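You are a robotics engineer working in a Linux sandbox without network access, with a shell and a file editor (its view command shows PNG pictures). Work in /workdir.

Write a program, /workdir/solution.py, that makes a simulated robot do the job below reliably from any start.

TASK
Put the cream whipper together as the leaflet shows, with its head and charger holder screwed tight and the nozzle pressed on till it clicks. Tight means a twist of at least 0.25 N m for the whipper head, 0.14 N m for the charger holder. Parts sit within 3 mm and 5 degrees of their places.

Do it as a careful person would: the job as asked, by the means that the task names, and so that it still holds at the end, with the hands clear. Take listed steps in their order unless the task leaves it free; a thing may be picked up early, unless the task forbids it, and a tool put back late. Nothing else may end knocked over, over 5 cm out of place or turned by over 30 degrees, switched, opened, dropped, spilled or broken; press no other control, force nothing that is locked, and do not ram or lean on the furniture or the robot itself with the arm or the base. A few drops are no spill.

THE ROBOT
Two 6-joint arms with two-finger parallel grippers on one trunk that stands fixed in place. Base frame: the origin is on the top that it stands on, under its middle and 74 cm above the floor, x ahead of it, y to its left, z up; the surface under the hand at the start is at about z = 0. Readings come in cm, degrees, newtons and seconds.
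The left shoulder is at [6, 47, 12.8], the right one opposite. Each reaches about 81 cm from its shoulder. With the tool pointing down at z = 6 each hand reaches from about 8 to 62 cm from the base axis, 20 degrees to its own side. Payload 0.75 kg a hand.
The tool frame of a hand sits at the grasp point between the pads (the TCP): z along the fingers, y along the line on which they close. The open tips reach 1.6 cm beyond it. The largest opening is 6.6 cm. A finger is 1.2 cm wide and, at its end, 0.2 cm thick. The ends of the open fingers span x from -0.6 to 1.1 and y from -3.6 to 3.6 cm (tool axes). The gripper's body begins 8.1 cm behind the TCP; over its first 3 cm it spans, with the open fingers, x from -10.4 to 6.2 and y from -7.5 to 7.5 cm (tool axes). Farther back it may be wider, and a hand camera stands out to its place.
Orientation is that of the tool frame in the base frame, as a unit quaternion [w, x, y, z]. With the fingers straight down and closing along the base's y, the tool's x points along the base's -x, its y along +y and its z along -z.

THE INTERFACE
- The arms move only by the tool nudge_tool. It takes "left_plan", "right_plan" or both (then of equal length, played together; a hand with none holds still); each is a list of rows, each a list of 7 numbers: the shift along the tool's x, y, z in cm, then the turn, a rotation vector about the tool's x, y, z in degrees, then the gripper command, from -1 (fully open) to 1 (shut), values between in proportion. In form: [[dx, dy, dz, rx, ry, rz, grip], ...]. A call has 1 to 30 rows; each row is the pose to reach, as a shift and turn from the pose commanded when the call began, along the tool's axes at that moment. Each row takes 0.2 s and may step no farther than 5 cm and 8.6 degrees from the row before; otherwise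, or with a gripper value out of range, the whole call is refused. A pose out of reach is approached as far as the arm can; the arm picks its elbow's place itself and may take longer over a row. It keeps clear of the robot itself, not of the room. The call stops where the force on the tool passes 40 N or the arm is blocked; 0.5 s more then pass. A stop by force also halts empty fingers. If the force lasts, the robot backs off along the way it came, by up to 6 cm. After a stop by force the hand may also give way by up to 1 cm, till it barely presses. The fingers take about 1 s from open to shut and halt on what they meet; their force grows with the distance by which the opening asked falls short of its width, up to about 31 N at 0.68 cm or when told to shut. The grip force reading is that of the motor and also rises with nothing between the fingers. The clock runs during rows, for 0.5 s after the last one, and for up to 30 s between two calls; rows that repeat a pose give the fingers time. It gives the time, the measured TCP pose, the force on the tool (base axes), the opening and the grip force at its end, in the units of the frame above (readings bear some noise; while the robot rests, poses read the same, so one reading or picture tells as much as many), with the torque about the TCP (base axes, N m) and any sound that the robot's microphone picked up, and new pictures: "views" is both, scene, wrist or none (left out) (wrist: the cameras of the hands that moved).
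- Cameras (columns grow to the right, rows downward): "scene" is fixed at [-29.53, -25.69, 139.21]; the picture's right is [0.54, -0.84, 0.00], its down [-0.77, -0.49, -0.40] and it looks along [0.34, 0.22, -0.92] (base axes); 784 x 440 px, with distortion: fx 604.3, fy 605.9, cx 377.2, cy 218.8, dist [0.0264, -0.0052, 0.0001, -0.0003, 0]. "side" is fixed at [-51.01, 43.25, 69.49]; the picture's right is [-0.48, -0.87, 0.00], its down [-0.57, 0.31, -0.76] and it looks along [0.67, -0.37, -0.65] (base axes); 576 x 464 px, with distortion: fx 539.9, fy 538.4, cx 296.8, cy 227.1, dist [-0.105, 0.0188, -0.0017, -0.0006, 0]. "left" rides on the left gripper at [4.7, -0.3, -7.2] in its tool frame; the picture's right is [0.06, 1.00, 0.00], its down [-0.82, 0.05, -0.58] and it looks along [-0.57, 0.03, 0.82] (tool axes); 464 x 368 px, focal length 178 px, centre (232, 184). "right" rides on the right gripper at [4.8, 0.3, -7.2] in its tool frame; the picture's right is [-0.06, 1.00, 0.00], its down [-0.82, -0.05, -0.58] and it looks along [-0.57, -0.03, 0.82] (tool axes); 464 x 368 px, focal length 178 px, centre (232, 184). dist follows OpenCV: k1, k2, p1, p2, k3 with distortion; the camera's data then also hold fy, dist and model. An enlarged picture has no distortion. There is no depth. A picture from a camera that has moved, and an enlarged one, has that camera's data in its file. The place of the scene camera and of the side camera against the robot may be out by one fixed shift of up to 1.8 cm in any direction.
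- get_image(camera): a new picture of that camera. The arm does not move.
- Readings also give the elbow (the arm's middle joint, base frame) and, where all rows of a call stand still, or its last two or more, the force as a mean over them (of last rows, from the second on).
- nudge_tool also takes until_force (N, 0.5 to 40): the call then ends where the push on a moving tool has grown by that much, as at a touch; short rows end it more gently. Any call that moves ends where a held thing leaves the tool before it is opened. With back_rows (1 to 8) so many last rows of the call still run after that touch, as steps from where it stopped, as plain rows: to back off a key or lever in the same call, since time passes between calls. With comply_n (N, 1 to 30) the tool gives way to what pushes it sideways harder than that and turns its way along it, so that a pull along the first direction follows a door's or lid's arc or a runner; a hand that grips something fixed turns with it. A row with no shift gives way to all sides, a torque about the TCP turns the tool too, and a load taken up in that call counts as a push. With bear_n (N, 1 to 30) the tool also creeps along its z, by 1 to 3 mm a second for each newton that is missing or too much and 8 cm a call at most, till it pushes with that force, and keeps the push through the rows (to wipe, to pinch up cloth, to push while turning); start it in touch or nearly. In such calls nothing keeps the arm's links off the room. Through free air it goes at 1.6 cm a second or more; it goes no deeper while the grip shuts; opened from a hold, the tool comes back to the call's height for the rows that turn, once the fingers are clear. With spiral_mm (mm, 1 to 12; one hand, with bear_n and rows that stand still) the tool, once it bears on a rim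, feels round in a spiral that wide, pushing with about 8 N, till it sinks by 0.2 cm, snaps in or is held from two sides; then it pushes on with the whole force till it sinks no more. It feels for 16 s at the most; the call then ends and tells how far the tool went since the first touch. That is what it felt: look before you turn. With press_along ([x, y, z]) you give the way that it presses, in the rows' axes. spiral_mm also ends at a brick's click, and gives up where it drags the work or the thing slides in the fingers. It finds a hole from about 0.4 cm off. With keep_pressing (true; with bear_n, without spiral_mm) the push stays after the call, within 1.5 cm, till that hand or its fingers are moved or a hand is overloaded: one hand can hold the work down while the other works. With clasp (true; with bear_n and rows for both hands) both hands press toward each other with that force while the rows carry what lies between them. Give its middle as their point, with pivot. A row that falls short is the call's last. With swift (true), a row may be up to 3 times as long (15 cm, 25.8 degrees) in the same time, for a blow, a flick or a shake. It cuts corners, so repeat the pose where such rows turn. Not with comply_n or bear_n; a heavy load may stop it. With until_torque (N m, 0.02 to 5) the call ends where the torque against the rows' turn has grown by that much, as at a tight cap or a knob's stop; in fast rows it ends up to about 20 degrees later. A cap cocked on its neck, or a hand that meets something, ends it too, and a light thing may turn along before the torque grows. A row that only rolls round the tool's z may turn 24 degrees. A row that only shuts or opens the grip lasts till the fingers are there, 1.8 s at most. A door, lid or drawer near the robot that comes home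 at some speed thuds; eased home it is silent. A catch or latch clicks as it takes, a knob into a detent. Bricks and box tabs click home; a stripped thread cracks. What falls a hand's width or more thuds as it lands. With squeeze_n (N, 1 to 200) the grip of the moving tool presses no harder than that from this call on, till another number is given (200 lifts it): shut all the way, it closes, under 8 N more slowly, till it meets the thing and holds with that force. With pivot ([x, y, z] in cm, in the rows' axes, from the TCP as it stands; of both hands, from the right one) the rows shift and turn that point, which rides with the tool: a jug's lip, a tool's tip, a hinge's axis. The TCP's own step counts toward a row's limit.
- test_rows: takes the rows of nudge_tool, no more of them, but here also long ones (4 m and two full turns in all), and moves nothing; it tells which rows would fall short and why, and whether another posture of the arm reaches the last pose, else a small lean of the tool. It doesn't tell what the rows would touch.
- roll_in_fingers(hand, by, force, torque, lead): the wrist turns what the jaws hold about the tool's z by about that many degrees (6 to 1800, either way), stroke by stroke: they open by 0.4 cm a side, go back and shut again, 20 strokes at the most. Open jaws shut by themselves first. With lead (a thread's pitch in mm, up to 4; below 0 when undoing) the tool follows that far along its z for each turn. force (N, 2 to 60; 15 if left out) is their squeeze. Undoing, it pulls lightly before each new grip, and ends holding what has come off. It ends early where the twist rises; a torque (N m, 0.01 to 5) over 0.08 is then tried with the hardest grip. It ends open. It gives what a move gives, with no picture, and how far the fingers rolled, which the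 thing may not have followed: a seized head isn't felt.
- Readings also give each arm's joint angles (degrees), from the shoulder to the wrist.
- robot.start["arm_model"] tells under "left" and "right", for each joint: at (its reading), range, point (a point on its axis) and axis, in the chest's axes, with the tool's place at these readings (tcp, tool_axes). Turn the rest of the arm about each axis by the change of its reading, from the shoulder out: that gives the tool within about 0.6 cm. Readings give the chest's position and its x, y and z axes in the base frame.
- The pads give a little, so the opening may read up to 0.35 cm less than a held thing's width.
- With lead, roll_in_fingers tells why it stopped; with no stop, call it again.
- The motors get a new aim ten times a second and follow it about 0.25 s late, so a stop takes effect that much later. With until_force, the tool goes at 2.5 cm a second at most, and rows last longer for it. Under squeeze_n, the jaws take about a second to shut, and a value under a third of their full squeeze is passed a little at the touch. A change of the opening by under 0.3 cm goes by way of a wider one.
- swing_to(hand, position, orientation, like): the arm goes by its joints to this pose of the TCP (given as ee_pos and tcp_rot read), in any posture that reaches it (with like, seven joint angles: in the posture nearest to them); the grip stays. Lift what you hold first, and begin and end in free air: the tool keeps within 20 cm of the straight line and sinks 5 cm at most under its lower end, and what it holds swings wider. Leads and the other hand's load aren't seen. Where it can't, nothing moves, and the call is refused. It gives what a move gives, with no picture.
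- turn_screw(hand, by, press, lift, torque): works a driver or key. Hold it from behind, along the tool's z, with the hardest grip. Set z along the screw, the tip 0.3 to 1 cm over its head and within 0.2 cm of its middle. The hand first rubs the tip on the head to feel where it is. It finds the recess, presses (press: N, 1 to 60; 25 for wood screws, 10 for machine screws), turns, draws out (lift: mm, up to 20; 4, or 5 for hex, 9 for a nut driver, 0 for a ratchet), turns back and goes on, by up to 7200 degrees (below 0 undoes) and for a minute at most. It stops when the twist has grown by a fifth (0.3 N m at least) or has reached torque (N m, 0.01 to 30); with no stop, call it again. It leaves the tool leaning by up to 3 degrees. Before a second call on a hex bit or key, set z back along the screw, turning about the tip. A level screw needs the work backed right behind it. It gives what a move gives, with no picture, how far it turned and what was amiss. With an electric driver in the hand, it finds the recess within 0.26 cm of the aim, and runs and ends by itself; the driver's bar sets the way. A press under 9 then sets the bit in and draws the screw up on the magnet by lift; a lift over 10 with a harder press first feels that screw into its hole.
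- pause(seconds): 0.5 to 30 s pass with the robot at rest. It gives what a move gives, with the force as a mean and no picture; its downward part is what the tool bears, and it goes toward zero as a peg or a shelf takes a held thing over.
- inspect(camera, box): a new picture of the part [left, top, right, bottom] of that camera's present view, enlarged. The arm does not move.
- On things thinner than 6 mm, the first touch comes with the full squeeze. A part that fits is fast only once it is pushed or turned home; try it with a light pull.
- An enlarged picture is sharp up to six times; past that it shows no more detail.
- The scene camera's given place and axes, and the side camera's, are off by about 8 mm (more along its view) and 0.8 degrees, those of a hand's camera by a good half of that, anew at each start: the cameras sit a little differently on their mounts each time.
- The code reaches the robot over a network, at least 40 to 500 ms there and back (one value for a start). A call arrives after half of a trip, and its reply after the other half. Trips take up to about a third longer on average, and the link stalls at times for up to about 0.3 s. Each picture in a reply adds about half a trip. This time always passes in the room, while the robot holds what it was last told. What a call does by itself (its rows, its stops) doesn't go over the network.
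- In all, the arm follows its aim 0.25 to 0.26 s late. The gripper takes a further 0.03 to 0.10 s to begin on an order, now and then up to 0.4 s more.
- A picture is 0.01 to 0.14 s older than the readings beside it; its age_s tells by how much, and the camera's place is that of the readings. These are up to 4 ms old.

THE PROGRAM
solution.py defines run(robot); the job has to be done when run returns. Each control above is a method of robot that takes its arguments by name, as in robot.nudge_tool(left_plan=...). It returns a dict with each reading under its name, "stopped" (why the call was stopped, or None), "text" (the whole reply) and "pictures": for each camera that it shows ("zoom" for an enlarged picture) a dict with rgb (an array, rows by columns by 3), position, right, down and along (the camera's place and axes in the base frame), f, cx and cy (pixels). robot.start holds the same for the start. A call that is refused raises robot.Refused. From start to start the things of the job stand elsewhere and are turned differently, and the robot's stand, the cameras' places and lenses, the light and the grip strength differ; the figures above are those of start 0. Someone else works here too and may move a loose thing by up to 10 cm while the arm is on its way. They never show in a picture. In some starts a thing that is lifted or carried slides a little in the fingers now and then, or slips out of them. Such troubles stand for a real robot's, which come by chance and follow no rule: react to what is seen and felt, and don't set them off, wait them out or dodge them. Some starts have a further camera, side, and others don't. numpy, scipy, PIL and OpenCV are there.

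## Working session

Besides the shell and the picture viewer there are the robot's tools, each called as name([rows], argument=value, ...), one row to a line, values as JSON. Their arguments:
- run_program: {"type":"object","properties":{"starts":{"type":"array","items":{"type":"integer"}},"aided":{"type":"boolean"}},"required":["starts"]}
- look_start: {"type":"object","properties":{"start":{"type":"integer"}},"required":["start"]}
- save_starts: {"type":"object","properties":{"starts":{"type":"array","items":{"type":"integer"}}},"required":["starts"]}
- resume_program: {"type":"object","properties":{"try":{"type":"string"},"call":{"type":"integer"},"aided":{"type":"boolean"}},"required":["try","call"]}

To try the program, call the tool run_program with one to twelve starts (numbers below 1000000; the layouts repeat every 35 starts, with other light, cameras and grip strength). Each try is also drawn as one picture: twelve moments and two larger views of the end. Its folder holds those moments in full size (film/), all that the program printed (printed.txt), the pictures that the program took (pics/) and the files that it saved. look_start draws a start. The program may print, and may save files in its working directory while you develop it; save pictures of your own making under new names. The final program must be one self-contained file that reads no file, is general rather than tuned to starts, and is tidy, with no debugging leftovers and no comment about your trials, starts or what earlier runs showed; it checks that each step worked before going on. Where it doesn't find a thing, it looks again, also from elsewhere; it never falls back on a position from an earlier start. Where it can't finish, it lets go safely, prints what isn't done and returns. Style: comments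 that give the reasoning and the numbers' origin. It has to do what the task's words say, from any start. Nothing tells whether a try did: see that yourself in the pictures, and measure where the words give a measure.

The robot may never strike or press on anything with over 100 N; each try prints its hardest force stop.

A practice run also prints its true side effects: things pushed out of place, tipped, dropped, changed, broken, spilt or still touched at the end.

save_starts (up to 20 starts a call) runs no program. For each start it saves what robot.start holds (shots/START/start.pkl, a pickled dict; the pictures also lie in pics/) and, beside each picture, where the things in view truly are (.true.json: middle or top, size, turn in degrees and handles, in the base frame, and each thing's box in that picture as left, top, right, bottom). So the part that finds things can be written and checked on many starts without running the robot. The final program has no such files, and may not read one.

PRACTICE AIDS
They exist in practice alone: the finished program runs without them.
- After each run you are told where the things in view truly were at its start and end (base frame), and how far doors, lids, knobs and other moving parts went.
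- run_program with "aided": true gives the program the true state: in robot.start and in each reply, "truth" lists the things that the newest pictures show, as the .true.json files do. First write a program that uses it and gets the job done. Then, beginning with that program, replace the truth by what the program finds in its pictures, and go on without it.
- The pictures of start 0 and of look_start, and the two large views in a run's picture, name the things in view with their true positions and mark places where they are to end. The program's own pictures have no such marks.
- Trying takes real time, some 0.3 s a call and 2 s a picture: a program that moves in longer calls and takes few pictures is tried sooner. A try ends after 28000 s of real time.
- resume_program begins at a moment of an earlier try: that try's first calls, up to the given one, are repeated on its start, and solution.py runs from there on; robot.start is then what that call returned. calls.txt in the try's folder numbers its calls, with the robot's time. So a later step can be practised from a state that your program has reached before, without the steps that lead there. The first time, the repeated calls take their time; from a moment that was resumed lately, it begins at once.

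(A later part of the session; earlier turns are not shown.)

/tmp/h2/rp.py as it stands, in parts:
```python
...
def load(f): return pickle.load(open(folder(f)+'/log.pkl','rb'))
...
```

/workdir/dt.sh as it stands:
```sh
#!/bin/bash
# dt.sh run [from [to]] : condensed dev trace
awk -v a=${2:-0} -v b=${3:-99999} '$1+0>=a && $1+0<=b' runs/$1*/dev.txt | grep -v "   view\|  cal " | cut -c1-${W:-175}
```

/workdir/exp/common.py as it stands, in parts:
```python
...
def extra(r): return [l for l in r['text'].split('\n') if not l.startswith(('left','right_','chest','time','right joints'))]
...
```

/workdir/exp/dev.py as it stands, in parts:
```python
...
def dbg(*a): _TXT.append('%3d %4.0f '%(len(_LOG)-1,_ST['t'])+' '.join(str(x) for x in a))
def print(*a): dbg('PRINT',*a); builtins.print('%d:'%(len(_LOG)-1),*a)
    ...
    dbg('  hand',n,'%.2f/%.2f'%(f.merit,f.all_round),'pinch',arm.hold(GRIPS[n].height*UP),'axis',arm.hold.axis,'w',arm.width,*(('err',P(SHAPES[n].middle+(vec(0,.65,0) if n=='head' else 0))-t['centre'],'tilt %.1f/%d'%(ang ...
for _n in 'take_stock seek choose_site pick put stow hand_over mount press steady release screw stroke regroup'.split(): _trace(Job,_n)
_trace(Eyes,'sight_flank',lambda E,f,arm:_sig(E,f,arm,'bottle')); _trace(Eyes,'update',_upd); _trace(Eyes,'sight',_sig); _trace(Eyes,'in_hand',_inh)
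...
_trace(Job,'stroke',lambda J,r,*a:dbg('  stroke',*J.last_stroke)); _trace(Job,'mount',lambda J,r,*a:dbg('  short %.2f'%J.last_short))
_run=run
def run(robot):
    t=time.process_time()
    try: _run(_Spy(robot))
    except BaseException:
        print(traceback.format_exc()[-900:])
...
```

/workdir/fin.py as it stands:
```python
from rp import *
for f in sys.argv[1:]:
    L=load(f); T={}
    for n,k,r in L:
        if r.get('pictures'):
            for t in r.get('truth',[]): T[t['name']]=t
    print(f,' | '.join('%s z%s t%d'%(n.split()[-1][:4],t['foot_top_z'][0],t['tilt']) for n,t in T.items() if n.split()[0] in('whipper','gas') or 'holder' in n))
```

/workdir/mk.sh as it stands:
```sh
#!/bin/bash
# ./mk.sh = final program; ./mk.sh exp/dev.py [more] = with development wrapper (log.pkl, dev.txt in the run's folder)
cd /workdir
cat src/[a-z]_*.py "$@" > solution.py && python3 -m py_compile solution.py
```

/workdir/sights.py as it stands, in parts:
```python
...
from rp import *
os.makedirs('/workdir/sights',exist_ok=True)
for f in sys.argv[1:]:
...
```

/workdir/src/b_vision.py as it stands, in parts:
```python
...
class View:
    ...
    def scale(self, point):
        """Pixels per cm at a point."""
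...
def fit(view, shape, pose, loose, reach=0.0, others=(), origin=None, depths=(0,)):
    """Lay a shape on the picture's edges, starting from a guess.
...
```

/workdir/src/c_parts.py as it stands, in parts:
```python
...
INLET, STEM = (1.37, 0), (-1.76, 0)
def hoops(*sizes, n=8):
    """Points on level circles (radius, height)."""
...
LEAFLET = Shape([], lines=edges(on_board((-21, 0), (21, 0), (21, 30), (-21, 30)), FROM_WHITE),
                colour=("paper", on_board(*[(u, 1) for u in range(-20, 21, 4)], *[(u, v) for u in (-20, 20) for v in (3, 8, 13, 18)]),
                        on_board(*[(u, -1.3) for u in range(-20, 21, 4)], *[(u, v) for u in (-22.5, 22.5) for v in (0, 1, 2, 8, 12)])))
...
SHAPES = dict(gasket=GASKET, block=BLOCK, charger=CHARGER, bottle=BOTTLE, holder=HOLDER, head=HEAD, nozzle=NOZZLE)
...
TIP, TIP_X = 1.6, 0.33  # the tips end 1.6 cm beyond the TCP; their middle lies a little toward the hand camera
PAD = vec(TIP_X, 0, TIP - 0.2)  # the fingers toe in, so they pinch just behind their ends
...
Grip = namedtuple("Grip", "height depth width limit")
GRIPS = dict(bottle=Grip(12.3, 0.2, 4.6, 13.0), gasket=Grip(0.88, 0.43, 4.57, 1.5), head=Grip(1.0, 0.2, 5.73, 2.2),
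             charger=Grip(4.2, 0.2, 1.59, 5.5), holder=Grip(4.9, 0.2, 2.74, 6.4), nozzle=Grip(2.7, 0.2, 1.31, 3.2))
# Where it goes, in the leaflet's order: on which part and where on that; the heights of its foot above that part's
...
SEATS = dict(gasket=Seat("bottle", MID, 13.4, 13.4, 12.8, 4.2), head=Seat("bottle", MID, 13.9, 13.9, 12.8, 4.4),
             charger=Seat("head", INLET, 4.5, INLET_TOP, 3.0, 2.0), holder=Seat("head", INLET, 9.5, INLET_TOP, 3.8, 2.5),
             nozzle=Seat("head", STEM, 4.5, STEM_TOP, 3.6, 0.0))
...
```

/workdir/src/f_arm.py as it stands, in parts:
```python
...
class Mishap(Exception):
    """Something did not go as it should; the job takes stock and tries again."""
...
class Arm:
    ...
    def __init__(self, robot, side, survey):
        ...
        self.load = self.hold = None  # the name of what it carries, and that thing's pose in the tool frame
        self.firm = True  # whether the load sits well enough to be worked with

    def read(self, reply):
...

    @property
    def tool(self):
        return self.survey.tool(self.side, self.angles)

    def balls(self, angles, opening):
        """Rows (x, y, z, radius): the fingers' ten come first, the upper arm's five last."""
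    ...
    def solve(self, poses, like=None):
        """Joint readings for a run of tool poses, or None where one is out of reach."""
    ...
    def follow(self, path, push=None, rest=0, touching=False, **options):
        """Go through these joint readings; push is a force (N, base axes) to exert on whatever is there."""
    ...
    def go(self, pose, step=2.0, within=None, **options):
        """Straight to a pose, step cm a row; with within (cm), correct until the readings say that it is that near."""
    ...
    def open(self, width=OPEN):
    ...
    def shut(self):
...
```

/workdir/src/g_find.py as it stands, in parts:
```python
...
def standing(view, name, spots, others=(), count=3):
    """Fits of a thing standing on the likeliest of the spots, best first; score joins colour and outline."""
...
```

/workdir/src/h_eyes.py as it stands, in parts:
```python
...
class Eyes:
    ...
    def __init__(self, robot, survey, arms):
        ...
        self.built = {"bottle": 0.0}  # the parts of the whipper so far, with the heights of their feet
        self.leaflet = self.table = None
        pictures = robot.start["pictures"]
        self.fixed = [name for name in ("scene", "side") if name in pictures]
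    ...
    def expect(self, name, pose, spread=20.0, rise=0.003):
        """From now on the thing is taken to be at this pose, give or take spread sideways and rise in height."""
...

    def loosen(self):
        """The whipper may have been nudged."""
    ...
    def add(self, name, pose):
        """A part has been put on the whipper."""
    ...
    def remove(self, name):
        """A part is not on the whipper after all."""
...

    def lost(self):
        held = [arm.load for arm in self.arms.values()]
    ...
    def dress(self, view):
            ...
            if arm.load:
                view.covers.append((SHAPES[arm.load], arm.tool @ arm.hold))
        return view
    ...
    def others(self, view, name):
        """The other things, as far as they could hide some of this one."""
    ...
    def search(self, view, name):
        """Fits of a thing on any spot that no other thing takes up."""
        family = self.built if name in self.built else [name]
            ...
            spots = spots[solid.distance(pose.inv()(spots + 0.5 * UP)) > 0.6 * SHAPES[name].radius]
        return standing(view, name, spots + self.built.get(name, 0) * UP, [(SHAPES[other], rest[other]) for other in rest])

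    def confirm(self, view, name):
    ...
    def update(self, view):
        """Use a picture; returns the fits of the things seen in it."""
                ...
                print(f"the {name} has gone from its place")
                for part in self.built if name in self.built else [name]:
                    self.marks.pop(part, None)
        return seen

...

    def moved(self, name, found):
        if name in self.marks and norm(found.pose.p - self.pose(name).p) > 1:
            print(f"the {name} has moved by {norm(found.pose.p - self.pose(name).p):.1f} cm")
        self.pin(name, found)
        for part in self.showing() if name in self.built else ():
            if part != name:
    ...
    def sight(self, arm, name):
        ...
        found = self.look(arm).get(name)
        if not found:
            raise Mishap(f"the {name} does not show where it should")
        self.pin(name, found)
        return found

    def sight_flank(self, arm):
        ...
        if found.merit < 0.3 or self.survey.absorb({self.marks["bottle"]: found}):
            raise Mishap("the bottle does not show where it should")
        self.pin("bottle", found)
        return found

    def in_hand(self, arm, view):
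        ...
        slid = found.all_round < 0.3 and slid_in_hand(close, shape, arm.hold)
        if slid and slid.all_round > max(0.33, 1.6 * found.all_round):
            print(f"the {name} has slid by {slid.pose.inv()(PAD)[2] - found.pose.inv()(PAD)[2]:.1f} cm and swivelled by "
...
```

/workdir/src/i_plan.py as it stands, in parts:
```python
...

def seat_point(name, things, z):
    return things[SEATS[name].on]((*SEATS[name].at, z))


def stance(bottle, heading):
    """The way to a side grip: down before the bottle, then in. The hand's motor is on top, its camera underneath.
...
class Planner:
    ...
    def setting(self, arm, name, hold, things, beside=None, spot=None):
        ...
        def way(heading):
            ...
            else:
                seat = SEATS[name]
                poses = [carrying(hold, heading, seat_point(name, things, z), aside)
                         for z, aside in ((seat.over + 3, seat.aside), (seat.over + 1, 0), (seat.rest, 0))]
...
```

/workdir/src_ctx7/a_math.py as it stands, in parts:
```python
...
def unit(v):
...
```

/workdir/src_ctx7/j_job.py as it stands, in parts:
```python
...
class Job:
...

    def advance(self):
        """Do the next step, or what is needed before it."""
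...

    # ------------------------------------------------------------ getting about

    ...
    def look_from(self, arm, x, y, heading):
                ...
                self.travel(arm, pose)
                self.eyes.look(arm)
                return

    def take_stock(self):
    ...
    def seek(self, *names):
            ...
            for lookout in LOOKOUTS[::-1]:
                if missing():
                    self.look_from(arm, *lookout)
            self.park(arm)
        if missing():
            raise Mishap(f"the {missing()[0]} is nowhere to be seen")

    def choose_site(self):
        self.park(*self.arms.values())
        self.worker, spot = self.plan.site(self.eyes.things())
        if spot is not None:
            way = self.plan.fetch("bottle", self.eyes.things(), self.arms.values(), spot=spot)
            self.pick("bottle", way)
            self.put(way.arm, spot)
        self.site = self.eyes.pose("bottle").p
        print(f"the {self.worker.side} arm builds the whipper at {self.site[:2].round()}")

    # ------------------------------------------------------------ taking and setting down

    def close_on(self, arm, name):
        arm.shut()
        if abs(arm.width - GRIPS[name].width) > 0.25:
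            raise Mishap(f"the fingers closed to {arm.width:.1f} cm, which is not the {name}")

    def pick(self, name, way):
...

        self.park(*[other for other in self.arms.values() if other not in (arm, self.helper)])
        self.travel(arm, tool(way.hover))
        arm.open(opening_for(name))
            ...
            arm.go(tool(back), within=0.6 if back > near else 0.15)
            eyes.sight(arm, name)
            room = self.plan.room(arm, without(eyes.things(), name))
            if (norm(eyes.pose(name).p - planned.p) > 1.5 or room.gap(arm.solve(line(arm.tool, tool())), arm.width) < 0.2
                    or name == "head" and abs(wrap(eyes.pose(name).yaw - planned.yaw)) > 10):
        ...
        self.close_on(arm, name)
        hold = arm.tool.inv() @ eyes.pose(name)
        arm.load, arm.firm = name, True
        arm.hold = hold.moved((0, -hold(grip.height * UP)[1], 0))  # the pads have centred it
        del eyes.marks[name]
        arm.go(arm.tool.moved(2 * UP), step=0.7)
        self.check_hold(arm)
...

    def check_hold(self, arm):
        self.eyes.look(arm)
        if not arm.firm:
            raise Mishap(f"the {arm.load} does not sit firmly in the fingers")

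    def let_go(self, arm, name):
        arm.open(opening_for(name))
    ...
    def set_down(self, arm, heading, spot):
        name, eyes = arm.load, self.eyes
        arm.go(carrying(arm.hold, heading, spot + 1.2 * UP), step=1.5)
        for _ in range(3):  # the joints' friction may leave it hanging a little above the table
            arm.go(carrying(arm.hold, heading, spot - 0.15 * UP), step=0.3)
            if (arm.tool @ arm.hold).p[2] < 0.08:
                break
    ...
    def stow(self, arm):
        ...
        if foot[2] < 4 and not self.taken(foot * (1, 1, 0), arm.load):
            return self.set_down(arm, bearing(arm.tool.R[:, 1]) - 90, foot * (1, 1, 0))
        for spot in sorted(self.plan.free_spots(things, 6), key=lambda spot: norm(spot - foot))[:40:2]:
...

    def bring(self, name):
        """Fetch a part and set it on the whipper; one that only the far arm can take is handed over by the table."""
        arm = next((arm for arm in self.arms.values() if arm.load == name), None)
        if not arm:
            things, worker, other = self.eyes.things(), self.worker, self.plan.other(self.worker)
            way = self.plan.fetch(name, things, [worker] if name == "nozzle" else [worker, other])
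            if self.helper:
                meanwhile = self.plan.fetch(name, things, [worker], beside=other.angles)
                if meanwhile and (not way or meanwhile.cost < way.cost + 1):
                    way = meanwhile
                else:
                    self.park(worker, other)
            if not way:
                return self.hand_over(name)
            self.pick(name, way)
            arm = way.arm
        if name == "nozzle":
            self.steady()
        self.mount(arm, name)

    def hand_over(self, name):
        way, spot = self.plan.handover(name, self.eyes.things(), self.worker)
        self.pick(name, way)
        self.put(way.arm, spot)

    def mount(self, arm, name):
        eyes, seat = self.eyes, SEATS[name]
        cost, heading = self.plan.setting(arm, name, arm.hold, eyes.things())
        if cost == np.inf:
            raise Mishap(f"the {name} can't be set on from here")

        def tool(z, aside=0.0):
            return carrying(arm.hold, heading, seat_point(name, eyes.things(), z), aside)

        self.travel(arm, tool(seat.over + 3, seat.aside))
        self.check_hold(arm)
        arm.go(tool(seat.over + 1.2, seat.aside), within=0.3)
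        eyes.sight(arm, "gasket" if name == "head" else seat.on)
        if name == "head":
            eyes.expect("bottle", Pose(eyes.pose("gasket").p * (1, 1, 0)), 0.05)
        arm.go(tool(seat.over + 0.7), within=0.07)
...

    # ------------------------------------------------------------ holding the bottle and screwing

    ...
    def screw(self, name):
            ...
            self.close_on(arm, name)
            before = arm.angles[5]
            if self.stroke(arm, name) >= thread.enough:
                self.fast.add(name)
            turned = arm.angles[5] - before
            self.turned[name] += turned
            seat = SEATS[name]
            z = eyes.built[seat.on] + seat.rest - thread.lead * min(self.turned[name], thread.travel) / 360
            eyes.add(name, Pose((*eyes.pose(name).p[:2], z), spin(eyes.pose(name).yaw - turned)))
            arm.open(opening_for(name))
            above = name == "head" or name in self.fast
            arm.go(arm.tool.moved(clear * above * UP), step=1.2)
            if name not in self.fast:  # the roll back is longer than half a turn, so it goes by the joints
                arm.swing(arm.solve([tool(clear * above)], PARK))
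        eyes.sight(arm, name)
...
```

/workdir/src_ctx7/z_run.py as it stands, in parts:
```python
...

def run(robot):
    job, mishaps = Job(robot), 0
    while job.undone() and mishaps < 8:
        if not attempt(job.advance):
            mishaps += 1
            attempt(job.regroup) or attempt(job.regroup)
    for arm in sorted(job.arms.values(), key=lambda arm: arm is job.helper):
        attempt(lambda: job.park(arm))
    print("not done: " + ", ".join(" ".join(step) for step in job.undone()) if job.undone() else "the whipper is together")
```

```bash
cd /workdir && python3 - <<'EOF'
def edit(f):
    global s,F
    F=f; s=open(f).read()
def save(): open(F,'w').write(s)
def sub(a,b):
    global s
    assert s.count(a)==1,(s.count(a),a); s=s.replace(a,b)
def cut(a,b,new):
    global s
    i=s.index(a); j=s.index(b,i); s=s[:i]+new+s[j:]
edit('src/c_parts.py')
sub('charger=Grip(4.2, 0.2, 1.59, 5.5)','charger=Grip(3.8, 0.2, 1.59, 5.5)')
sub('nozzle=Grip(2.7, 0.2, 1.31, 3.2)','nozzle=Grip(2.2, 0.2, 1.37, 3.1)')
save()

edit('src/h_eyes.py')
sub('''        self.leaflet = self.table = None
''','''        self.upset = set()  # the parts that may have fallen, as they were touched or went missing
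        self.leaflet = self.table = None
''')
sub('''    def loosen(self):''','''    def forget(self, name):
        """The thing has to be found anew; if it is a part of the whipper, the whole whipper has."""
        self.upset.add(name)
        for part in self.built if name in self.built else [name]:
            self.marks.pop(part, None)

    def loosen(self):''')
sub('''        """Fits of a thing on any spot that no other thing takes up."""''','''        """Fits of a thing on any spot that no other thing takes up. A part that fell may also be in its seat."""''')
sub('''        return standing(view, name, spots + self.built.get(name, 0) * UP, [(SHAPES[other], rest[other]) for other in rest])
''','''        spots = spots + self.built.get(name, 0) * UP
        if name in self.upset and name == self.next and SEATS[name].on in rest:
            spots = np.r_[spots, [seat_point(name, rest, SEATS[name].rest)]]
        return standing(view, name, spots, [(SHAPES[other], rest[other]) for other in rest])
''')
sub('''    def lost(self):''','''    @property
    def next(self):
        return next((name for name in SEATS if name not in self.built), None)

    def lost(self):''')
sub('''                for part in self.built if name in self.built else [name]:
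                    self.marks.pop(part, None)
        return seen''','''                self.forget(name)
        return seen''')
sub('''    def moved(self, name, found):
''','''    def moved(self, name, found):
        if name not in self.built and found.pose.p[2] > 5:
            print(f"the {name} is in its seat")
            return self.add(name, Pose(seat_point(name, self.things(), SEATS[name].rest), spin(found.pose.yaw)))
''')
sub('''        if not found:
            raise Mishap(f"the {name} does not show where it should")
''','''        if not found:
            self.forget(name)
            raise Mishap(f"the {name} does not show where it should")
''')
sub('''            raise Mishap("the bottle does not show where it should")
        self.pin("bottle", found)
        return found
''','''            self.forget("bottle")
            raise Mishap("the bottle does not show where it should")
        self.pin("bottle", found)
        return found

    def lean(self, found, name):
        """The axis of a part on the whipper, fitted without taking it to be upright. It points toward the low side."""
        view, shape, pose = found.view, SHAPES[name], self.pose(name)
        fits = [fit(view, shape, pose.moved(0.02 * norm(tilt) * UP, tilt), [0.15, 0.15, 0.3, 5, 5, 0.1], 0.3 * view.scale(pose.p),
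                    self.others(view, name)) for tilt in hoops((0, 0), n=1).tolist() + hoops((8, 0), n=4).tolist()]
        return max(fits, key=lambda found: found.merit).pose.axis
''')
save()

edit('src/i_plan.py')
sub('''def seat_point(name, things, z):
    return things[SEATS[name].on]((*SEATS[name].at, z))


''','')
save()
edit('src/c_parts.py')
s+='''

def seat_point(name, things, z):
    return things[SEATS[name].on]((*SEATS[name].at, z))
'''
save()

edit('src/j_job.py')
cut('    def advance(self):','    # ------------------------------------------------------------ getting about','''    def carrier(self):
        return next((arm for arm in self.arms.values() if arm.load), None)

    def advance(self):
        """Do the next step, or what is needed before it."""
        name, state = self.undone()[0]
        lost, arm = self.eyes.lost(), self.carrier()
        if not self.calibrated:
            self.take_stock()
        elif arm and not (arm.load == name and arm.firm and arm in self.plan.fitters(name, self.worker)):
            self.stow(arm)
        elif name in lost or self.eyes.top in lost:
            self.seek(name, self.eyes.top)
        elif self.site is None or norm(self.eyes.pose("bottle").p - self.site) > 2:
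            self.choose_site()
        elif state == "tight":
            self.screw(name)
        else:
            self.bring(name)

''')
cut('        if missing():\n            raise Mishap(f"the {missing()[0]} is nowhere','    # ------------------------------------------------------------ taking','''        if missing():
            name = missing()[-1]
            if name in SEATS and name == self.eyes.top and name not in self.fast:
                self.eyes.remove(name)  # it may have come off, so the whipper is next sought without it
            raise Mishap(f"the {name} is nowhere to be seen")

    def choose_site(self):
        self.park(*self.arms.values())
        self.worker, spot = self.plan.site(self.eyes.things())
        if spot is not None:
            if self.carrier():
                return self.stow(self.carrier())
            way = self.plan.fetch("bottle", self.eyes.things(), self.arms.values(), spot=spot)
            self.pick("bottle", way)
            self.put(way.arm, spot)
        self.site = self.eyes.pose("bottle").p
        print(f"the {self.worker.side} arm builds the whipper at {self.site[:2].round()}")

''')
sub('''        if abs(arm.width - GRIPS[name].width) > 0.25:
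''','''        if abs(arm.width - GRIPS[name].width) > 0.25:
            self.eyes.forget(name)
''')
sub('''        self.park(*[other for other in self.arms.values() if other not in (arm, self.helper)])
''','''        self.plan.failed.append((arm, way.tool))  # till it has worked
        self.park(*[other for other in self.arms.values() if other not in (arm, self.helper)])
''')
sub('''        hold = arm.tool.inv() @ eyes.pose(name)
''','''        self.plan.failed.pop()
        hold = arm.tool.inv() @ eyes.pose(name)
''')
sub('''        del eyes.marks[name]
''','''        eyes.forget(name)
''')
sub('''        arm.go(carrying(arm.hold, heading, spot + 1.2 * UP), step=1.5)
''','''        arm.go(carrying(arm.hold, heading, spot + np.clip(arm.carried.p[2], 0.3, 1.2) * UP), step=1.5)
''')
s=s.replace('(arm.tool @ arm.hold)','arm.carried')
cut('    def bring(self, name):','    # ------------------------------------------------------------ holding','''    def bring(self, name):
        """Fetch a part and set it on the whipper, or first on a spot of the table from which that is easier."""
        if not self.carrier():
            things, worker = self.eyes.things(), self.worker
            way = self.plan.delivery(name, things, worker)
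            if self.helper:
                meanwhile = self.plan.fetch(name, things, [worker], beside=self.helper.angles)
                if meanwhile and meanwhile.cost < way.cost + 1:
                    way = meanwhile
                else:
                    self.park(worker, self.helper)
            self.pick(name, way)
            if way.spot is not None:
                return self.put(way.arm, way.spot)
        if name == "nozzle":
            self.steady()
        self.mount(self.carrier(), name)

    # ------------------------------------------------------------ putting a part on the whipper

    def mount(self, arm, name):
        eyes, seat = self.eyes, SEATS[name]
        cost, heading = self.plan.setting(arm, name, arm.hold, eyes.things())
        if cost == np.inf:
            arm.firm = False
            raise Mishap(f"the {name} can't be set on as it is held")

        def tool(z, aside=0.05):  # the hand camera's slanted view places a seat 0.5 mm too near
            return carrying(arm.hold, heading, seat_point(name, eyes.things(), z), aside)

        def height():
            return arm.carried.p[2] - eyes.built[seat.on]

        self.travel(arm, tool(seat.over + 3, seat.aside))
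        self.check_hold(arm)
        arm.go(tool(seat.over + 1.2, seat.aside), within=0.3)
        eyes.sight(arm, "gasket" if name == "head" else seat.on)
        self.check_hold(arm, look=False)
        if name == "head":
            eyes.expect("bottle", Pose(eyes.pose("gasket").p * (1, 1, 0)), 0.05)
        arm.go(tool(seat.over + 0.7), within=0.07)
        # Short steps, for as long as the part follows them, keep the force under about 8 N wherever it lands.
        # The tips that hold the gasket meet the rim before it does.
        lowest, slack = (seat.rest + 0.1, 0.8) if name == "gasket" else (seat.rest - 0.3, 0.4)
        for z in np.linspace(seat.over + 0.7, lowest, int((seat.over + 0.7 - lowest) / 0.45) + 2)[1:]:
            arm.go(tool(z), step=0.2, touching=True)
            if height() > z + 0.45:
                break
        self.last_short = height() - seat.rest
        if height() > seat.rest + slack:
            arm.balks += 1
            arm.firm = arm.balks < 2 + (name == "charger")
            raise Mishap(f"the {name} stopped {height() - seat.rest:.1f} cm above its seat")
        if name == "nozzle":
            self.press(arm, tool(seat.rest))
        z = eyes.built[seat.on] + seat.rest - 0.55 * (name == "nozzle")
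        eyes.add(name, Pose((*seat_point(name, eyes.things(), 0)[:2], z), spin(arm.carried.yaw)))
        self.turned[name] = 0.0
        self.let_go(arm, name)
        found = eyes.look(arm).get(name)
        if not found and name not in self.fast:
            eyes.remove(name)
            raise Mishap(f"the {name} does not show in its seat")
        if name == "gasket":
            self.settle(arm, found, tool(seat.rest).R if False else arm.tool.R)
        if name == "nozzle" and found:
            print(f"the nozzle leans by {angle_between(eyes.lean(found, name), UP):.1f} degrees")

    def settle(self, arm, found, R):
        """A gasket that was 1.5 mm off hangs with one edge on the rim. The shut fingers draw it to its low side."""
        eyes = self.eyes
        for reach in (1.15, 1.3, 1.45):  # the hole's radius, less the fingers', and a little more each time
            axis = eyes.lean(found, "gasket")
            if angle_between(axis, UP) < 5.5:
                return
            print(f"the gasket sits askew by {angle_between(axis, UP):.0f} degrees")
            above, inside = arm.tool, Pose(eyes.pose("bottle").p + 13.9 * UP, R) @ Pose((-0.28, 0, 0.7 - TIP))
            arm.shut()
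            arm.go(inside.moved(2 * UP), within=0.1)
            for pose in (inside, inside.moved(reach * unit(axis * (1, 1, 0))), inside, inside.moved(2 * UP)):
                arm.go(pose, step=0.3, touching=True)
            arm.go(above)
            arm.open()
            eyes.loosen()
            found = eyes.sight(arm, "gasket")

    def press(self, arm, seated):
        """Push the nozzle down, a little harder each time, till it is heard to click.

        The soft arm buckles under the push and would leave the nozzle leaning, so it is steered back over the stem.
        """
        force, steer, after = 4, np.zeros(3), 0
        while force <= 30 and after < 5:
            miss = (seated.p - arm.tool.p) * (1, 1, 0)
            if after and norm(miss) < 0.07:
                break
            steer += 0.7 * miss
            goal = seated.moved(steer + (arm.tool.p[2] - 0.1 - seated.p[2]) * UP)
            arm.follow(arm.solve([goal]), push=-force * UP, rest=1)
            self.last_press = (force, arm.tool.p - seated.p, turn_of(arm.tool.R @ seated.R.T), arm.reply[arm.side + "_force"]); dbg("  press", *self.last_press)
            if "snap" in arm.reply["text"] or "click" in arm.reply["text"]:
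                self.fast.add("nozzle")
            after += "nozzle" in self.fast
            force += 0 if after else 2
        arm.follow(arm.solve([arm.tool]), touching=True)
        if "nozzle" not in self.fast:
            arm.firm = False
            raise Mishap("the nozzle did not click")

''')
sub('tool(seat.rest).R if False else arm.tool.R','arm.tool.R')
sub('self.settle(arm, found, arm.tool.R)','self.settle(arm, found)')
sub('def settle(self, arm, found, R):','def settle(self, arm, found):')
sub('13.9 * UP, R) @','13.9 * UP, arm.tool.R) @')
sub('''    def check_hold(self, arm):
        self.eyes.look(arm)
''','''    def check_hold(self, arm, look=True):
        if look:
            self.eyes.look(arm)
''')
sub('arm.load, arm.firm = name, True','arm.load, arm.firm, arm.balks = name, True, 0')
cut('            before = arm.angles[5]\n','            seat = SEATS[name]\n            z = eyes.built','''            before = arm.angles[5]
            try:
                twist = self.stroke(arm, name)
            finally:
                turned = arm.angles[5] - before
                self.turned[name] += turned
''')
sub('''spin(eyes.pose(name).yaw - turned)))
''','''spin(eyes.pose(name).yaw - turned)))
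            if twist >= thread.enough:
                if self.turned[name] < thread.travel - 150:
                    raise Mishap(f"the {name} jams before it is down")
                self.fast.add(name)
''')
sub('''        eyes.sight(arm, name)

    def stroke''','''        eyes.look(arm)

    def stroke''')
save()

edit('src/f_arm.py')
sub('''        self.firm = True  # whether the load sits well enough to be worked with
''','''        self.firm, self.balks = True, 0  # whether the load sits well enough to be worked with; how often it missed its seat
''')
sub('''    def balls(self, angles, opening):''','''    @property
    def carried(self):
        return self.tool @ self.hold

    def balls(self, angles, opening):''')
save()
edit('src/h_eyes.py'); sub('arm.tool @ arm.hold','arm.carried'); save()

edit('src/z_run.py')
cut('def run(robot):','    print("not done','''def run(robot):
    job, mishaps = Job(robot), 0
    for _ in range(60):  # an untroubled job takes about ten steps
        if not job.undone() or mishaps == 15:
            break
        if not attempt(job.advance):
            mishaps += 1
            attempt(job.regroup) or attempt(job.regroup)
    for _ in range(3):
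        if job.carrier():
            attempt(lambda: job.stow(job.carrier())) or attempt(job.regroup)
    for arm in sorted(job.arms.values(), key=lambda arm: arm is job.helper):
        attempt(lambda: job.park(arm))
''')
save()
EOF
grep -n "def pick" -A32 src/j_job.py
```

```text
131:    def pick(self, name, way):
132-        arm, eyes, grip = way.arm, self.eyes, GRIPS[name]
133-        planned, slant = eyes.pose(name), -way.tool.axis[2]
134-        near = (SHAPES[name].height - grip.height + 1.4) / slant  # the tips just clear of its top
135-
136-        def tool(back=0.0):
137-            return backed(grasp(name, eyes.pose(name), way.tool.R), back)
138-
139-        self.plan.failed.append((arm, way.tool))  # till it has worked
140-        self.park(*[other for other in self.arms.values() if other not in (arm, self.helper)])
141-        self.travel(arm, tool(way.hover))
142-        arm.open(opening_for(name))
143-        for back in (way.hover, near):
144-            arm.go(tool(back), within=0.6 if back > near else 0.15)
145-            eyes.sight(arm, name)
146-            room = self.plan.room(arm, without(eyes.things(), name))
147-            if (norm(eyes.pose(name).p - planned.p) > 1.5 or room.gap(arm.solve(line(arm.tool, tool())), arm.width) < 0.2
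148-                    or name == "head" and abs(wrap(eyes.pose(name).yaw - planned.yaw)) > 10):
149-                raise Mishap(f"the {name} has to be taken another way")
150-        arm.go(tool(near), within=0.12)
151-        arm.go(tool(), step=1.0, within=0.1)
152-        self.close_on(arm, name)
153-        self.plan.failed.pop()
154-        hold = arm.tool.inv() @ eyes.pose(name)
155-        arm.load, arm.firm, arm.balks = name, True, 0
156-        arm.hold = hold.moved((0, -hold(grip.height * UP)[1], 0))  # the pads have centred it
157-        eyes.forget(name)
158-        arm.go(arm.tool.moved(2 * UP), step=0.7)
159-        self.check_hold(arm)
160-        arm.go(arm.tool.moved((way.hover * slant - 2) * UP))
161-
162-    def check_hold(self, arm, look=True):
163-        if look:
```

```bash
cd /workdir && cat > ed.py <<'EOF'
class F:
    def __init__(s,f): s.f='/workdir/'+(f if '/' in f else [x for x in __import__('glob').glob('src/%s_*.py'%f,root_dir='/workdir')][0]); s.s=open(s.f).read()
    def sub(s,a,b):
        assert s.s.count(a)==1,(s.s.count(a),a); s.s=s.s.replace(a,b); open(s.f,'w').write(s.s); return s
    def all(s,a,b):
        assert a in s.s,a; s.s=s.s.replace(a,b); open(s.f,'w').write(s.s); return s
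    def cut(s,a,b,new):
        i=s.s.index(a); j=s.s.index(b,i) if b else len(s.s); s.s=s.s[:i]+new+s.s[j:]; open(s.f,'w').write(s.s); return s
EOF
python3 - <<'EOF'
from ed import F
j=F('j')
j.cut('    def check_hold(self','    def let_go(','')
j.sub('        self.check_hold(arm, look=False)\n','')
j.sub('''        self.check_hold(arm)
        arm.go(arm.tool.moved((way''','''        eyes.look(arm)
        arm.go(arm.tool.moved((way''')
j.sub('        self.check_hold(arm)\n','        eyes.look(arm)\n')
j.sub('''        eyes.forget(name)
        arm.go(arm.tool.moved(2''','''        if name in SEATS and name in eyes.built:
            eyes.remove(name)
        eyes.forget(name)
        arm.go(arm.tool.moved(2''')
h=F('h')
h.cut('        if slid and slid.all_round > max(0.33',None,'''        firm, arm.hold = arm.firm, found.pose
        if slid and slid.all_round > max(0.33, 1.6 * found.all_round):
            arm.hold, arm.firm = slid.pose, firm and slid.pose.inv()(PAD)[2] < GRIPS[name].limit
            raise Mishap(f"the {name} has slid by {slid.pose.inv()(PAD)[2] - found.pose.inv()(PAD)[2]:.1f} cm and "
                         f"swivelled by {angle_between(slid.pose.axis, found.pose.axis):.0f} degrees in the fingers")
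        if firm and found.merit < 0.22:
            arm.firm = False
            raise Mishap(f"the {name} does not show in the fingers as it should")
        return found
''')
d=F('exp/dev.py')
d.sub('stow hand_over mount press','stow mount settle press')
d.sub('''_run=run
''','''class _Pk(pickle.Pickler):
    def persistent_id(s,o):
        if isinstance(o,_Spy): return 'ROBOT'
        if isinstance(o,type) and globals().get(o.__name__) is o: return o.__name__
        for k,v in SHAPES.items():
            if o is v: return 'SHAPES[%r]'%k
        if o is LEAFLET: return 'LEAFLET'
class _Up(pickle.Unpickler):
    def persistent_load(s,i): return s.robot if i=='ROBOT' else eval(i)
_adv=Job.advance
def _adv2(self):
    if not _ST.get('replay'):
        lf=self.eyes.leaflet
        if lf: lf.view=lf.outline=None
        for a in self.arms.values(): a.reply=dict(a.reply,pictures={})
        _Pk(open('ck%03d.pkl'%(len(_LOG)-1+_ST.get('base',0)),'wb')).dump(self)
    dbg('ADVANCE',self.undone()[0]); _adv(self)
Job.advance=_adv2
_CK=None
def _resume(self,robot):
    u=_Up(__import__('io').BytesIO(__import__('base64').b64decode(_CK))); u.robot=robot; o=u.load(); self.__dict__.update(o.__dict__); _J[:]=[self]
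_run=run
''')
d.sub('''    t=time.process_time()
''','''    t=time.process_time()
    if _CK: Job.__init__=_resume
''')
EOF
cat > ck.sh <<'EOF'
#!/bin/bash
# ck.sh RUN CALL [extra.py] : dev build that resumes from that run's checkpoint
cd /workdir; f=$(ls -d runs/$1*|head -1)/ck$(printf %03d $2).pkl
echo "_CK='$(base64 -w0 $f)'; _ST['base']=$2" > exp/ck.py; ./mk.sh exp/dev.py exp/ck.py $3
EOF
chmod +x ck.sh; ./mk.sh exp/dev.py && sed -n '/def in_hand/,$p' src/h_eyes.py && cat > t44.py <<'EOF'
from t26 import *
for s in map(int,sys.argv[1:]):
    P,T=setup(s); t=time.process_time()
    w,spot=P.site(T); o='%d %s %s r%.0f'%(s,w.side,None if spot is None else spot[:2],norm(((T['bottle'].p if spot is None else spot)-SHOULDER[w.side])[:2]))
    if spot is not None: T['bottle']=Pose(spot)
    t1=time.process_time()
    for n in SEATS:
        y=P.delivery(n,T,w); o+=' | %s %s%.1f/%.0f %s'%(n[:2],y.arm.side[0],y.cost,angle_between(y.tool.axis,-UP),'' if y.spot is None else y.spot[:2])
        del T[n]
        if n=='head': T[n]=Pose(T['bottle'].p+12*UP,spin(bearing(T['bottle'].p-SHOULDER[w.side])))
        if n=='holder': T[n]=T['head']@Pose((*INLET,3.8))
    print(o,'%.0fs %.0fs'%(t1-t,time.process_time()-t1),flush=True)
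EOF
(python3 t44.py 0 1 2 3 4 5 6 7 8 9 > /tmp/a.txt 2>&1 &  python3 t44.py 10 11 12 13 14 15 16 17 18 19 > /tmp/b.txt 2>&1; wait); cat /tmp/a.txt /tmp/b.txt
```

```text
    def in_hand(self, arm, view):
        """Measure how the load sits.

        The pads keep it centred and square between them. One picture can hardly tell a small slide from a small
        swivel, so the part counts as sitting as it was gripped unless a clearly different pose fits clearly better.
        """
        name, shape, close = arm.load, SHAPES[arm.load].plain(), copy.copy(view)
        close.pose, close.covers = self.survey.mount(arm.side), [(hull, Pose()) for hull in finger_hulls(arm.width)]
        if arm.width < 0.5 * GRIPS[name].width:
            raise Mishap(f"the {name} has slipped out of the fingers")
        found = fit(close, shape, arm.hold, [0.12, 0.005, 0.03, 0.03, 0.3, 0.03 if shape.round else 2],
                    0.2 * close.scale(arm.hold(shape.middle)), origin=arm.hold.inv()(PAD))
        slid = found.all_round < 0.3 and slid_in_hand(close, shape, arm.hold)
        firm, arm.hold = arm.firm, found.pose
        if slid and slid.all_round > max(0.33, 1.6 * found.all_round):
            arm.hold, arm.firm = slid.pose, firm and slid.pose.inv()(PAD)[2] < GRIPS[name].limit
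            raise Mishap(f"the {name} has slid by {slid.pose.inv()(PAD)[2] - found.pose.inv()(PAD)[2]:.1f} cm and "
                         f"swivelled by {angle_between(slid.pose.axis, found.pose.axis):.0f} degrees in the fingers")
        if firm and found.merit < 0.22:
            arm.firm = False
            raise Mishap(f"the {name} does not show in the fingers as it should")
        return found
0 left [ 6. 26.] r21 | ga l0.8/0  | he r1.3/0 [14.  6.] | ch l0.4/0  | ho l0.1/0  | no l6.7/30 [14.  8.] 27s 11s
1 left None r34 | ga l0.0/0  | he l0.2/0  | ch r2.7/30  | ho l0.0/0  | no r3.1/0 [18.  0.] 13s 3s
2 left [20.  6.] r43 | ga l0.2/0  | he l0.5/0  | ch r0.7/15  | ho l0.3/0  | no l1.7/15  13s 1s
3 right [16. -2.] r46 | ga l0.4/0  | he r0.6/0  | ch l0.3/0  | ho r0.5/0  | no r1.6/15  10s 1s
4 left [26.  4.] r47 | ga l0.6/15  | he l0.3/0  | ch l0.4/0  | ho l0.7/15  | no l2.4/15  15s 1s
5 right None r46 | ga r0.5/0  | he l0.6/15  | ch l0.0/0  | ho r0.6/15  | no r1.7/15  12s 1s
6 right [ 30. -26.] r32 | ga r0.0/0  | he r0.1/0  | ch r0.0/0  | ho r0.1/0  | no r1.7/15  12s 1s
7 left [20.  8.] r41 | ga r1.8/15  | he l0.4/0  | ch r1.9/15  | ho l0.5/0  | no l1.8/15  13s 1s
8 right None r31 | ga r0.1/0  | he l1.9/15 [18.  0.] | ch r1.2/15  | ho r0.2/0  | no r1.7/15  15s 3s
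9 left [14.  8.] r40 | ga l0.1/0  | he l0.2/0  | ch l1.0/0  | ho l0.4/0  | no l2.0/15  14s 1s
10 right [ 26. -24.] r30 | ga r0.0/0  | he r0.2/0  | ch r1.4/0  | ho r0.0/0  | no r2.1/15  15s 2s
11 right [ 10. -26.] r21 | ga r0.0/0  | he r0.6/0  | ch r0.3/0  | ho r0.0/0  | no r1.6/15  18s 1s
12 left [12. 24.] r24 | ga l0.6/0  | he l0.5/0  | ch l0.0/0  | ho l0.0/0  | no l2.2/15  18s 1s
13 left [20.  4.] r45 | ga r0.4/0  | he l0.2/0  | ch r0.6/15  | ho l0.9/0  | no l1.9/15  12s 1s
14 right None r40 | ga r0.1/0  | he r0.3/0  | ch r0.0/0  | ho r1.1/0  | no r3.5/30  10s 6s
15 left [30. 20.] r36 | ga l0.0/0  | he l0.7/0  | ch l0.1/0  | ho l2.3/0  | no l1.7/15  16s 1s
16 left [26. 26.] r29 | ga l0.7/15  | he r1.7/0 [26. -2.] | ch l0.0/0  | ho l0.6/15  | no l2.0/15  19s 4s
17 left [12. 10.] r37 | ga l2.5/15  | he l0.2/0  | ch l1.8/15  | ho l2.4/30  | no l2.1/15  7s 3s
18 right [12. -4.] r43 | ga r0.5/0  | he l0.3/0  | ch r0.2/0  | ho r0.3/0  | no l2.9/0 [26.  2.] 11s 2s
19 right None r36 | ga r0.3/0  | he r0.0/0  | ch r0.0/0  | ho r0.0/0  | no l4.5/15 [14.  0.] 16s 7s
```

run_program(starts=[8,18], aided=true)

```text
start 8: the program ran to its end; ended at 908 s after 478 calls; force stops 0; side effects: none; picture: runs/028_start8/film.png
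truly, at the start (base frame, cm): whipper bottle middle [1.4, -16.0, 6.7], turned 131.0 degrees; whipper gasket middle [14.3, -2.0, 0.6], turned -76.0 degrees; gas charger middle [15.2, 13.0, 3.3], turned 21.0 degrees; whipper head middle [8.5, 11.7, 2.2], turned 177.0 degrees; charger holder middle [24.5, -30.8, 3.6], turned 133.0 degrees; whipper nozzle middle [13.0, -21.7, 2.2], turned -160.0 degrees; espresso cup middle [51.0, 31.0, 2.8], turned -90.0 degrees; leaflet middle [39.1, -4.1, 13.3], turned -106.0 degrees; charger block middle [19.0, 20.0, 1.6], turned -84.0 degrees
truly, at the end (base frame, cm): whipper bottle middle [1.6, -16.5, 6.7], turned 133.0 degrees; whipper gasket middle [1.7, -16.5, 13.4], turned -60.0 degrees; gas charger middle [0.4, -16.0, 18.1], turned 37.0 degrees; whipper head middle [1.3, -17.1, 14.1], turned 156.0 degrees; charger holder middle [0.4, -16.0, 18.7], turned 152.0 degrees; whipper nozzle middle [3.2, -17.2, 17.1], turned -84.0 degrees
18: the right arm builds the whipper at [  2. -16.]
470: the nozzle leans by 0.7 degrees
478: the whipper is together
cpu 63 calls 479 time 908

start 18: the program ran to its end; ended at 1554 s after 726 calls; force stops 0; side effects: none; picture: runs/028_start18/film.png
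truly, at the start (base frame, cm): whipper bottle middle [17.8, -35.8, 6.7], turned 121.0 degrees; whipper gasket middle [14.6, -16.3, 0.6], turned -93.0 degrees; gas charger middle [20.7, -13.4, 3.3], turned -100.0 degrees; whipper head middle [11.4, 17.1, 2.2], turned 131.0 degrees; charger holder middle [26.9, -11.1, 3.6], turned -149.0 degrees; whipper nozzle middle [4.2, 21.9, 2.2], turned -19.0 degrees
truly, at the end (base frame, cm): whipper bottle middle [11.7, -4.4, 6.7], turned 164.0 degrees; whipper gasket middle [11.6, -4.5, 13.4], turned -172.0 degrees; gas charger middle [10.3, -4.8, 18.1], turned -11.0 degrees; whipper head middle [11.9, -5.0, 14.1], turned -162.0 degrees; charger holder middle [10.4, -4.8, 18.7], turned -132.0 degrees; whipper nozzle middle [13.3, -3.9, 17.1], turned -63.0 degrees; charger block middle [6.0, -30.0, 1.6], turned 96.0 degrees
37: the right arm builds the whipper at [12. -4.]
61: the bottle does not show where it should
99: the right arm stopped (stopped in row 18 (right hand): the held thing left the tool; the commanded pose is now the measured one)
154: the bottle does not show where it should
196: the bottle does not show where it should
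231: the right arm stopped (stopped in row 16 (right hand): the held thing left the tool; the commanded pose is now the measured one)
262: the gasket sits askew by 14 degrees
719: the nozzle leans by 2.1 degrees
726: the whipper is together
cpu 139 calls 727 time 1554
```

```bash
cd /workdir && W=190 ./dt.sh 028_start18 37 275; python3 fin.py 028_start8 028_start18
```

```text
 37  112   sight bottle 0.59 [0.15 0.  ] fit-mark [-0.05  0.03 -0.19] tilt 0.3 true z [0.0, 13.4]
 37  112 PRINT the right arm builds the whipper at [12. -4.]
 37  112 ADVANCE ('gasket', 'in')
 37  112 >> pick gasket right lean 0 cost 0.3
 41  119   sight gasket 0.92 [0.04 0.02] fit-mark [ 0.03  0.01 -0.16] tilt 0.1 true z [0.0, 1.1]
 44  123   sight gasket 0.89 [0.06 0.04] fit-mark [ 0.06  0.01 -0.14] tilt 0.3 true z [0.0, 1.1]
 56  136   hand gasket 0.65/0.67 pinch [0.36 0.01 1.28] axis [-0.01 -0.   -1.  ] w 4.61 err [ 0.13 -0.03 -0.08] tilt 0.3/0
 57  138 >> mount right gasket
 59  145   hand gasket 0.51/0.55 pinch [0.32 0.01 1.33] axis [-0. -0. -1.] w 4.61 err [ 0.14  0.1  -0.2 ] tilt 0.4/0
 61  147   hand gasket 0.56/0.60 pinch [0.31 0.02 1.37] axis [-0. -0. -1.] w 4.61 err [ 0.16  0.1  -0.23] tilt 0.3/0
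 61  147 PRINT the bottle does not show where it should
 61  147 >> regroup
 63  151 ADVANCE ('gasket', 'in')
 63  151 >> seek gasket bottle
 64  158   TRUE gasket in right moved [-0.25 -0.03  0.07] tilt 1
 94  254   TRUE gasket in right moved [0.22 0.01 0.04] tilt 1
 95  254   hand gasket 0.56/0.60 pinch [0.3  0.02 1.43] axis [-0. -0. -1.] w 4.53 err [ 0.13  0.08 -0.14] tilt 1.0/1
 98  263   hand gasket 0.57/0.61 pinch [0.28 0.02 1.46] axis [ 0. -0. -1.] w 4.53 err [-0.23  0.09 -0.32] tilt 0.3/0
 99  268 REPLY ['heard: thud', 'stopped in row 18 (right hand): the held thing left the tool; the commanded pose is now the measured one']
 99  268   TRUE gasket in right moved [-0.63  0.36 21.89] tilt 0
 99  268 PRINT the right arm stopped (stopped in row 18 (right hand): the held thing left the tool; the commanded pose is now the measured one)
 99  268 >> regroup
101  271 ADVANCE ('gasket', 'in')
101  271 >> seek gasket bottle
135  378 ADVANCE ('gasket', 'in')
135  378 >> pick gasket right lean 0 cost 0.1
140  390   sight gasket 0.92 [0.05 0.11] fit-mark [-0.01  0.02 -0.2 ] tilt 0.1 true z [0.0, 1.1]
143  395   sight gasket 0.89 [0.06 0.11] fit-mark [-0.01  0.08 -0.18] tilt 0.2 true z [0.0, 1.1]
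148  401   hand gasket 0.57/0.59 pinch [0.38 0.01 1.06] axis [-0. -0. -1.] w 4.6 err [ 0.07  0.12 -0.06] tilt 0.3/0
149  404 >> mount right gasket
151  411   hand gasket 0.48/0.52 pinch [0.34 0.02 1.1 ] axis [-0. -0. -1.] w 4.58 err [ 0.1   0.12 -0.11] tilt 0.4/0
154  414   hand gasket 0.53/0.57 pinch [0.33 0.02 1.15] axis [ 0. -0. -1.] w 4.58 err [ 0.05  0.14 -0.12] tilt 0.2/0
154  414 PRINT the bottle does not show where it should
154  414 >> regroup
156  418 ADVANCE ('gasket', 'in')
156  418 >> seek gasket bottle
167  449   TRUE gasket in right moved [-0.21 -0.04  0.1 ] tilt 2
188  520   hand gasket 0.51/0.53 pinch [0.33 0.02 1.21] axis [ 0. -0. -1.] w 4.55 err [ 0.08  0.1  -0.11] tilt 0.5/0
190  533 ADVANCE ('gasket', 'in')
190  533 >> mount right gasket
192  546   TRUE gasket in right moved [ 0.27 -0.01 -0.14] tilt 0
193  546   hand gasket 0.55/0.59 pinch [0.3  0.03 1.22] axis [ 0.01 -0.   -1.  ] w 4.55 err [ 0.03  0.09 -0.26] tilt 0.5/0
196  548   hand gasket 0.59/0.63 pinch [0.3  0.03 1.23] axis [ 0.01 -0.   -1.  ] w 4.55 err [ 0.04  0.18 -0.21] tilt 0.6/0
196  548 PRINT the bottle does not show where it should
196  548 >> regroup
198  552 ADVANCE ('gasket', 'in')
198  552 >> seek gasket bottle
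199  559   TRUE gasket in right moved [-0.18 -0.07  0.22] tilt 1
229  655   TRUE gasket in right moved [ 0.12  0.12 -0.15] tilt 0
230  655   hand gasket 0.56/0.60 pinch [0.29 0.03 1.27] axis [ 0.01 -0.   -1.  ] w 4.55 err [ 0.1   0.09 -0.23] tilt 0.7/0
231  660 REPLY ['heard: thud', 'stopped in row 16 (right hand): the held thing left the tool; the commanded pose is now the measured one']
231  660   TRUE gasket in right moved [-0.48 -1.84 24.34] tilt 3
231  660   TRUE holder at [ 26.2 -11.    3.6] moved [-0.7  0.1  0. ] tilt 0
231  660 PRINT the right arm stopped (stopped in row 16 (right hand): the held thing left the tool; the commanded pose is now the measured one)
231  660 >> regroup
232  661   TRUE gasket at [ 30.9 -13.    0.6] moved [ 31.03 -11.29 -25.09] tilt 0
233  663 ADVANCE ('gasket', 'in')
233  663 >> seek gasket bottle
235  670 ADVANCE ('gasket', 'in')
235  670 >> pick gasket right lean 0 cost 0.4
239  680   sight gasket 0.92 [0.03 0.01] fit-mark [-0.01  0.    0.  ] tilt 0.1 true z [0.0, 1.1]
242  685   sight gasket 0.89 [ 0.03 -0.  ] fit-mark [-0.02 -0.    0.  ] tilt 0.4 true z [0.0, 1.1]
247  691   hand gasket 0.59/0.62 pinch [0.51 0.01 1.17] axis [ 0.01  0.   -1.  ] w 4.55 err [0.07 0.04 0.02] tilt 0.6/1
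248  694 >> mount right gasket
249  700   TRUE gasket in right moved [0.19 0.05 0.35] tilt 1
250  700   hand gasket 0.40/0.43 pinch [0.61 0.01 1.27] axis [ 0.  0. -1.] w 4.53 err [ 0.03 -0.01  0.25] tilt 0.5/1
252  702   hand gasket 0.42/0.46 pinch [0.58 0.02 1.35] axis [ 0.  0. -1.] w 4.53 err [0.12 0.04 0.18] tilt 0.4/1
252  702   sight bottle 0.81 [0.14 0.17] fit-mark [ 0.1   0.14 -0.15] tilt 1.2 true z [0.0, 13.4]
260  713   TRUE gasket at [11.9 -3.8 13.7] moved [11.4  -3.88 11.87] tilt 9
262  714 >> settle right 
262  714 PRINT the gasket sits askew by 14 degrees
268  725   TRUE gasket at [12.  -4.4 13.6] moved [ 0.1 -0.6 -0.1] tilt 5
269  727   TRUE gasket at [11.9 -4.1 13.4] moved [-0.1  0.3 -0.2] tilt 0
273  732   sight gasket 0.65 [0.08 0.07] fit-mark [ 0.    0.06 -0.41] tilt 0.3 true z [12.8, 13.9]
273  732   short 0.58
273  732 ADVANCE ('head', 'on')
273  732 >> pick head left lean 0 cost 0.4
028_start8 bott z0.0 t0 | gask z12.8 t0 | char z14.9 t0 | head z11.9 t0 | hold z15.1 t0 | nozz z14.9 t2
028_start18 bott z0.0 t0 | gask z12.8 t0 | char z14.9 t0 | head z11.9 t0 | hold z15.1 t0 | nozz z14.9 t1
```

```bash
cd /workdir && W=190 ./dt.sh 028_start8 440; W=190 ./dt.sh 028_start18 700; grep -h short runs/028*/dev.txt | tr '\n' ' '
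```

```text
443  844   sight bottle 0.84 [0.32 0.27] fit-mark [ 0.01 -0.01  0.  ] tilt 0.0 true z [0.0, 13.4]
445  845   sight bottle 0.84 [0.29 0.29] fit-mark [ 0.01  0.01 -0.  ] tilt 0.0 true z [0.0, 13.4]
453  855 >> mount right nozzle
454  862   TRUE nozzle in right moved [-0.34  0.76  0.07] tilt 7
455  867   TRUE nozzle in right moved [-0.44 -0.08  0.18] tilt 2
456  867   hand nozzle 0.55/0.60 pinch [0.14 0.03 1.28] axis [-0.25  0.   -0.97] w 1.37 err [0.53 0.27 0.04] tilt 1.4/2
458  868   hand nozzle 0.54/0.57 pinch [0.15 0.04 1.27] axis [-0.25  0.   -0.97] w 1.37 err [0.5  0.25 0.05] tilt 0.4/0
458  868   sight head 0.56 [0.52 0.2 ]y2 fit-mark [-0.08  0.04 -0.12] tilt 0.5 true z [11.9, 16.3]
464  876 >> press right 
465  877   press 4 [-0.03 -0.   -0.1 ] [ 0.01  0.02 -0.14] [-2.4, -5.9, 8.2]
466  878 REPLY ['heard: snap']
466  878   press 6 [ 0.03  0.   -0.49] [-0.65 -0.29  0.04] [-2.8, -2.0, 7.7]
470  882 PRINT the nozzle leans by 0.7 degrees
470  882   short -0.05
472  891 >> release
478  908 PRINT the whipper is together
700 1508   hand nozzle 0.32/0.24 pinch [0.57 0.03 1.41] axis [ 0.01  0.   -1.  ] w 1.38 err [ 0.21 -0.03 -0.01] tilt 0.1/1
700 1508   sight head 0.56 [0.08 0.09]y-1 fit-mark [ 0.09  0.   -0.41] tilt 0.3 true z [11.9, 16.3]
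701 1511   TRUE gasket at [11.6 -4.5 13.4] moved [-0.3 -0.4  0. ] tilt 0
712 1522 >> press right 
713 1524   press 4 [ 0.03 -0.06 -0.07] [-0.14  0.14 -0.03] [-1.2, -10.6, 5.7]
714 1525   press 6 [ 0.03 -0.04 -0.17] [-0.25  0.12 -0.03] [-0.3, -9.1, 7.6]
715 1526 REPLY ['heard: snap']
715 1526   press 8 [ 0.03 -0.01 -0.56] [-0.69 -0.04 -0.03] [0.3, 1.7, 14.5]
719 1530 PRINT the nozzle leans by 2.1 degrees
719 1530   short -0.02
721 1540 >> release
726 1554 PRINT the whipper is together
273  732   short 0.58 312  799   short -0.06 466 1072   short -0.12 512 1133   short -0.09 719 1530   short -0.02  46  120   short 0.32 105  227   short 0.06 261  510   short 0.14 303  570   short 0.10 470  882   short -0.05 
```

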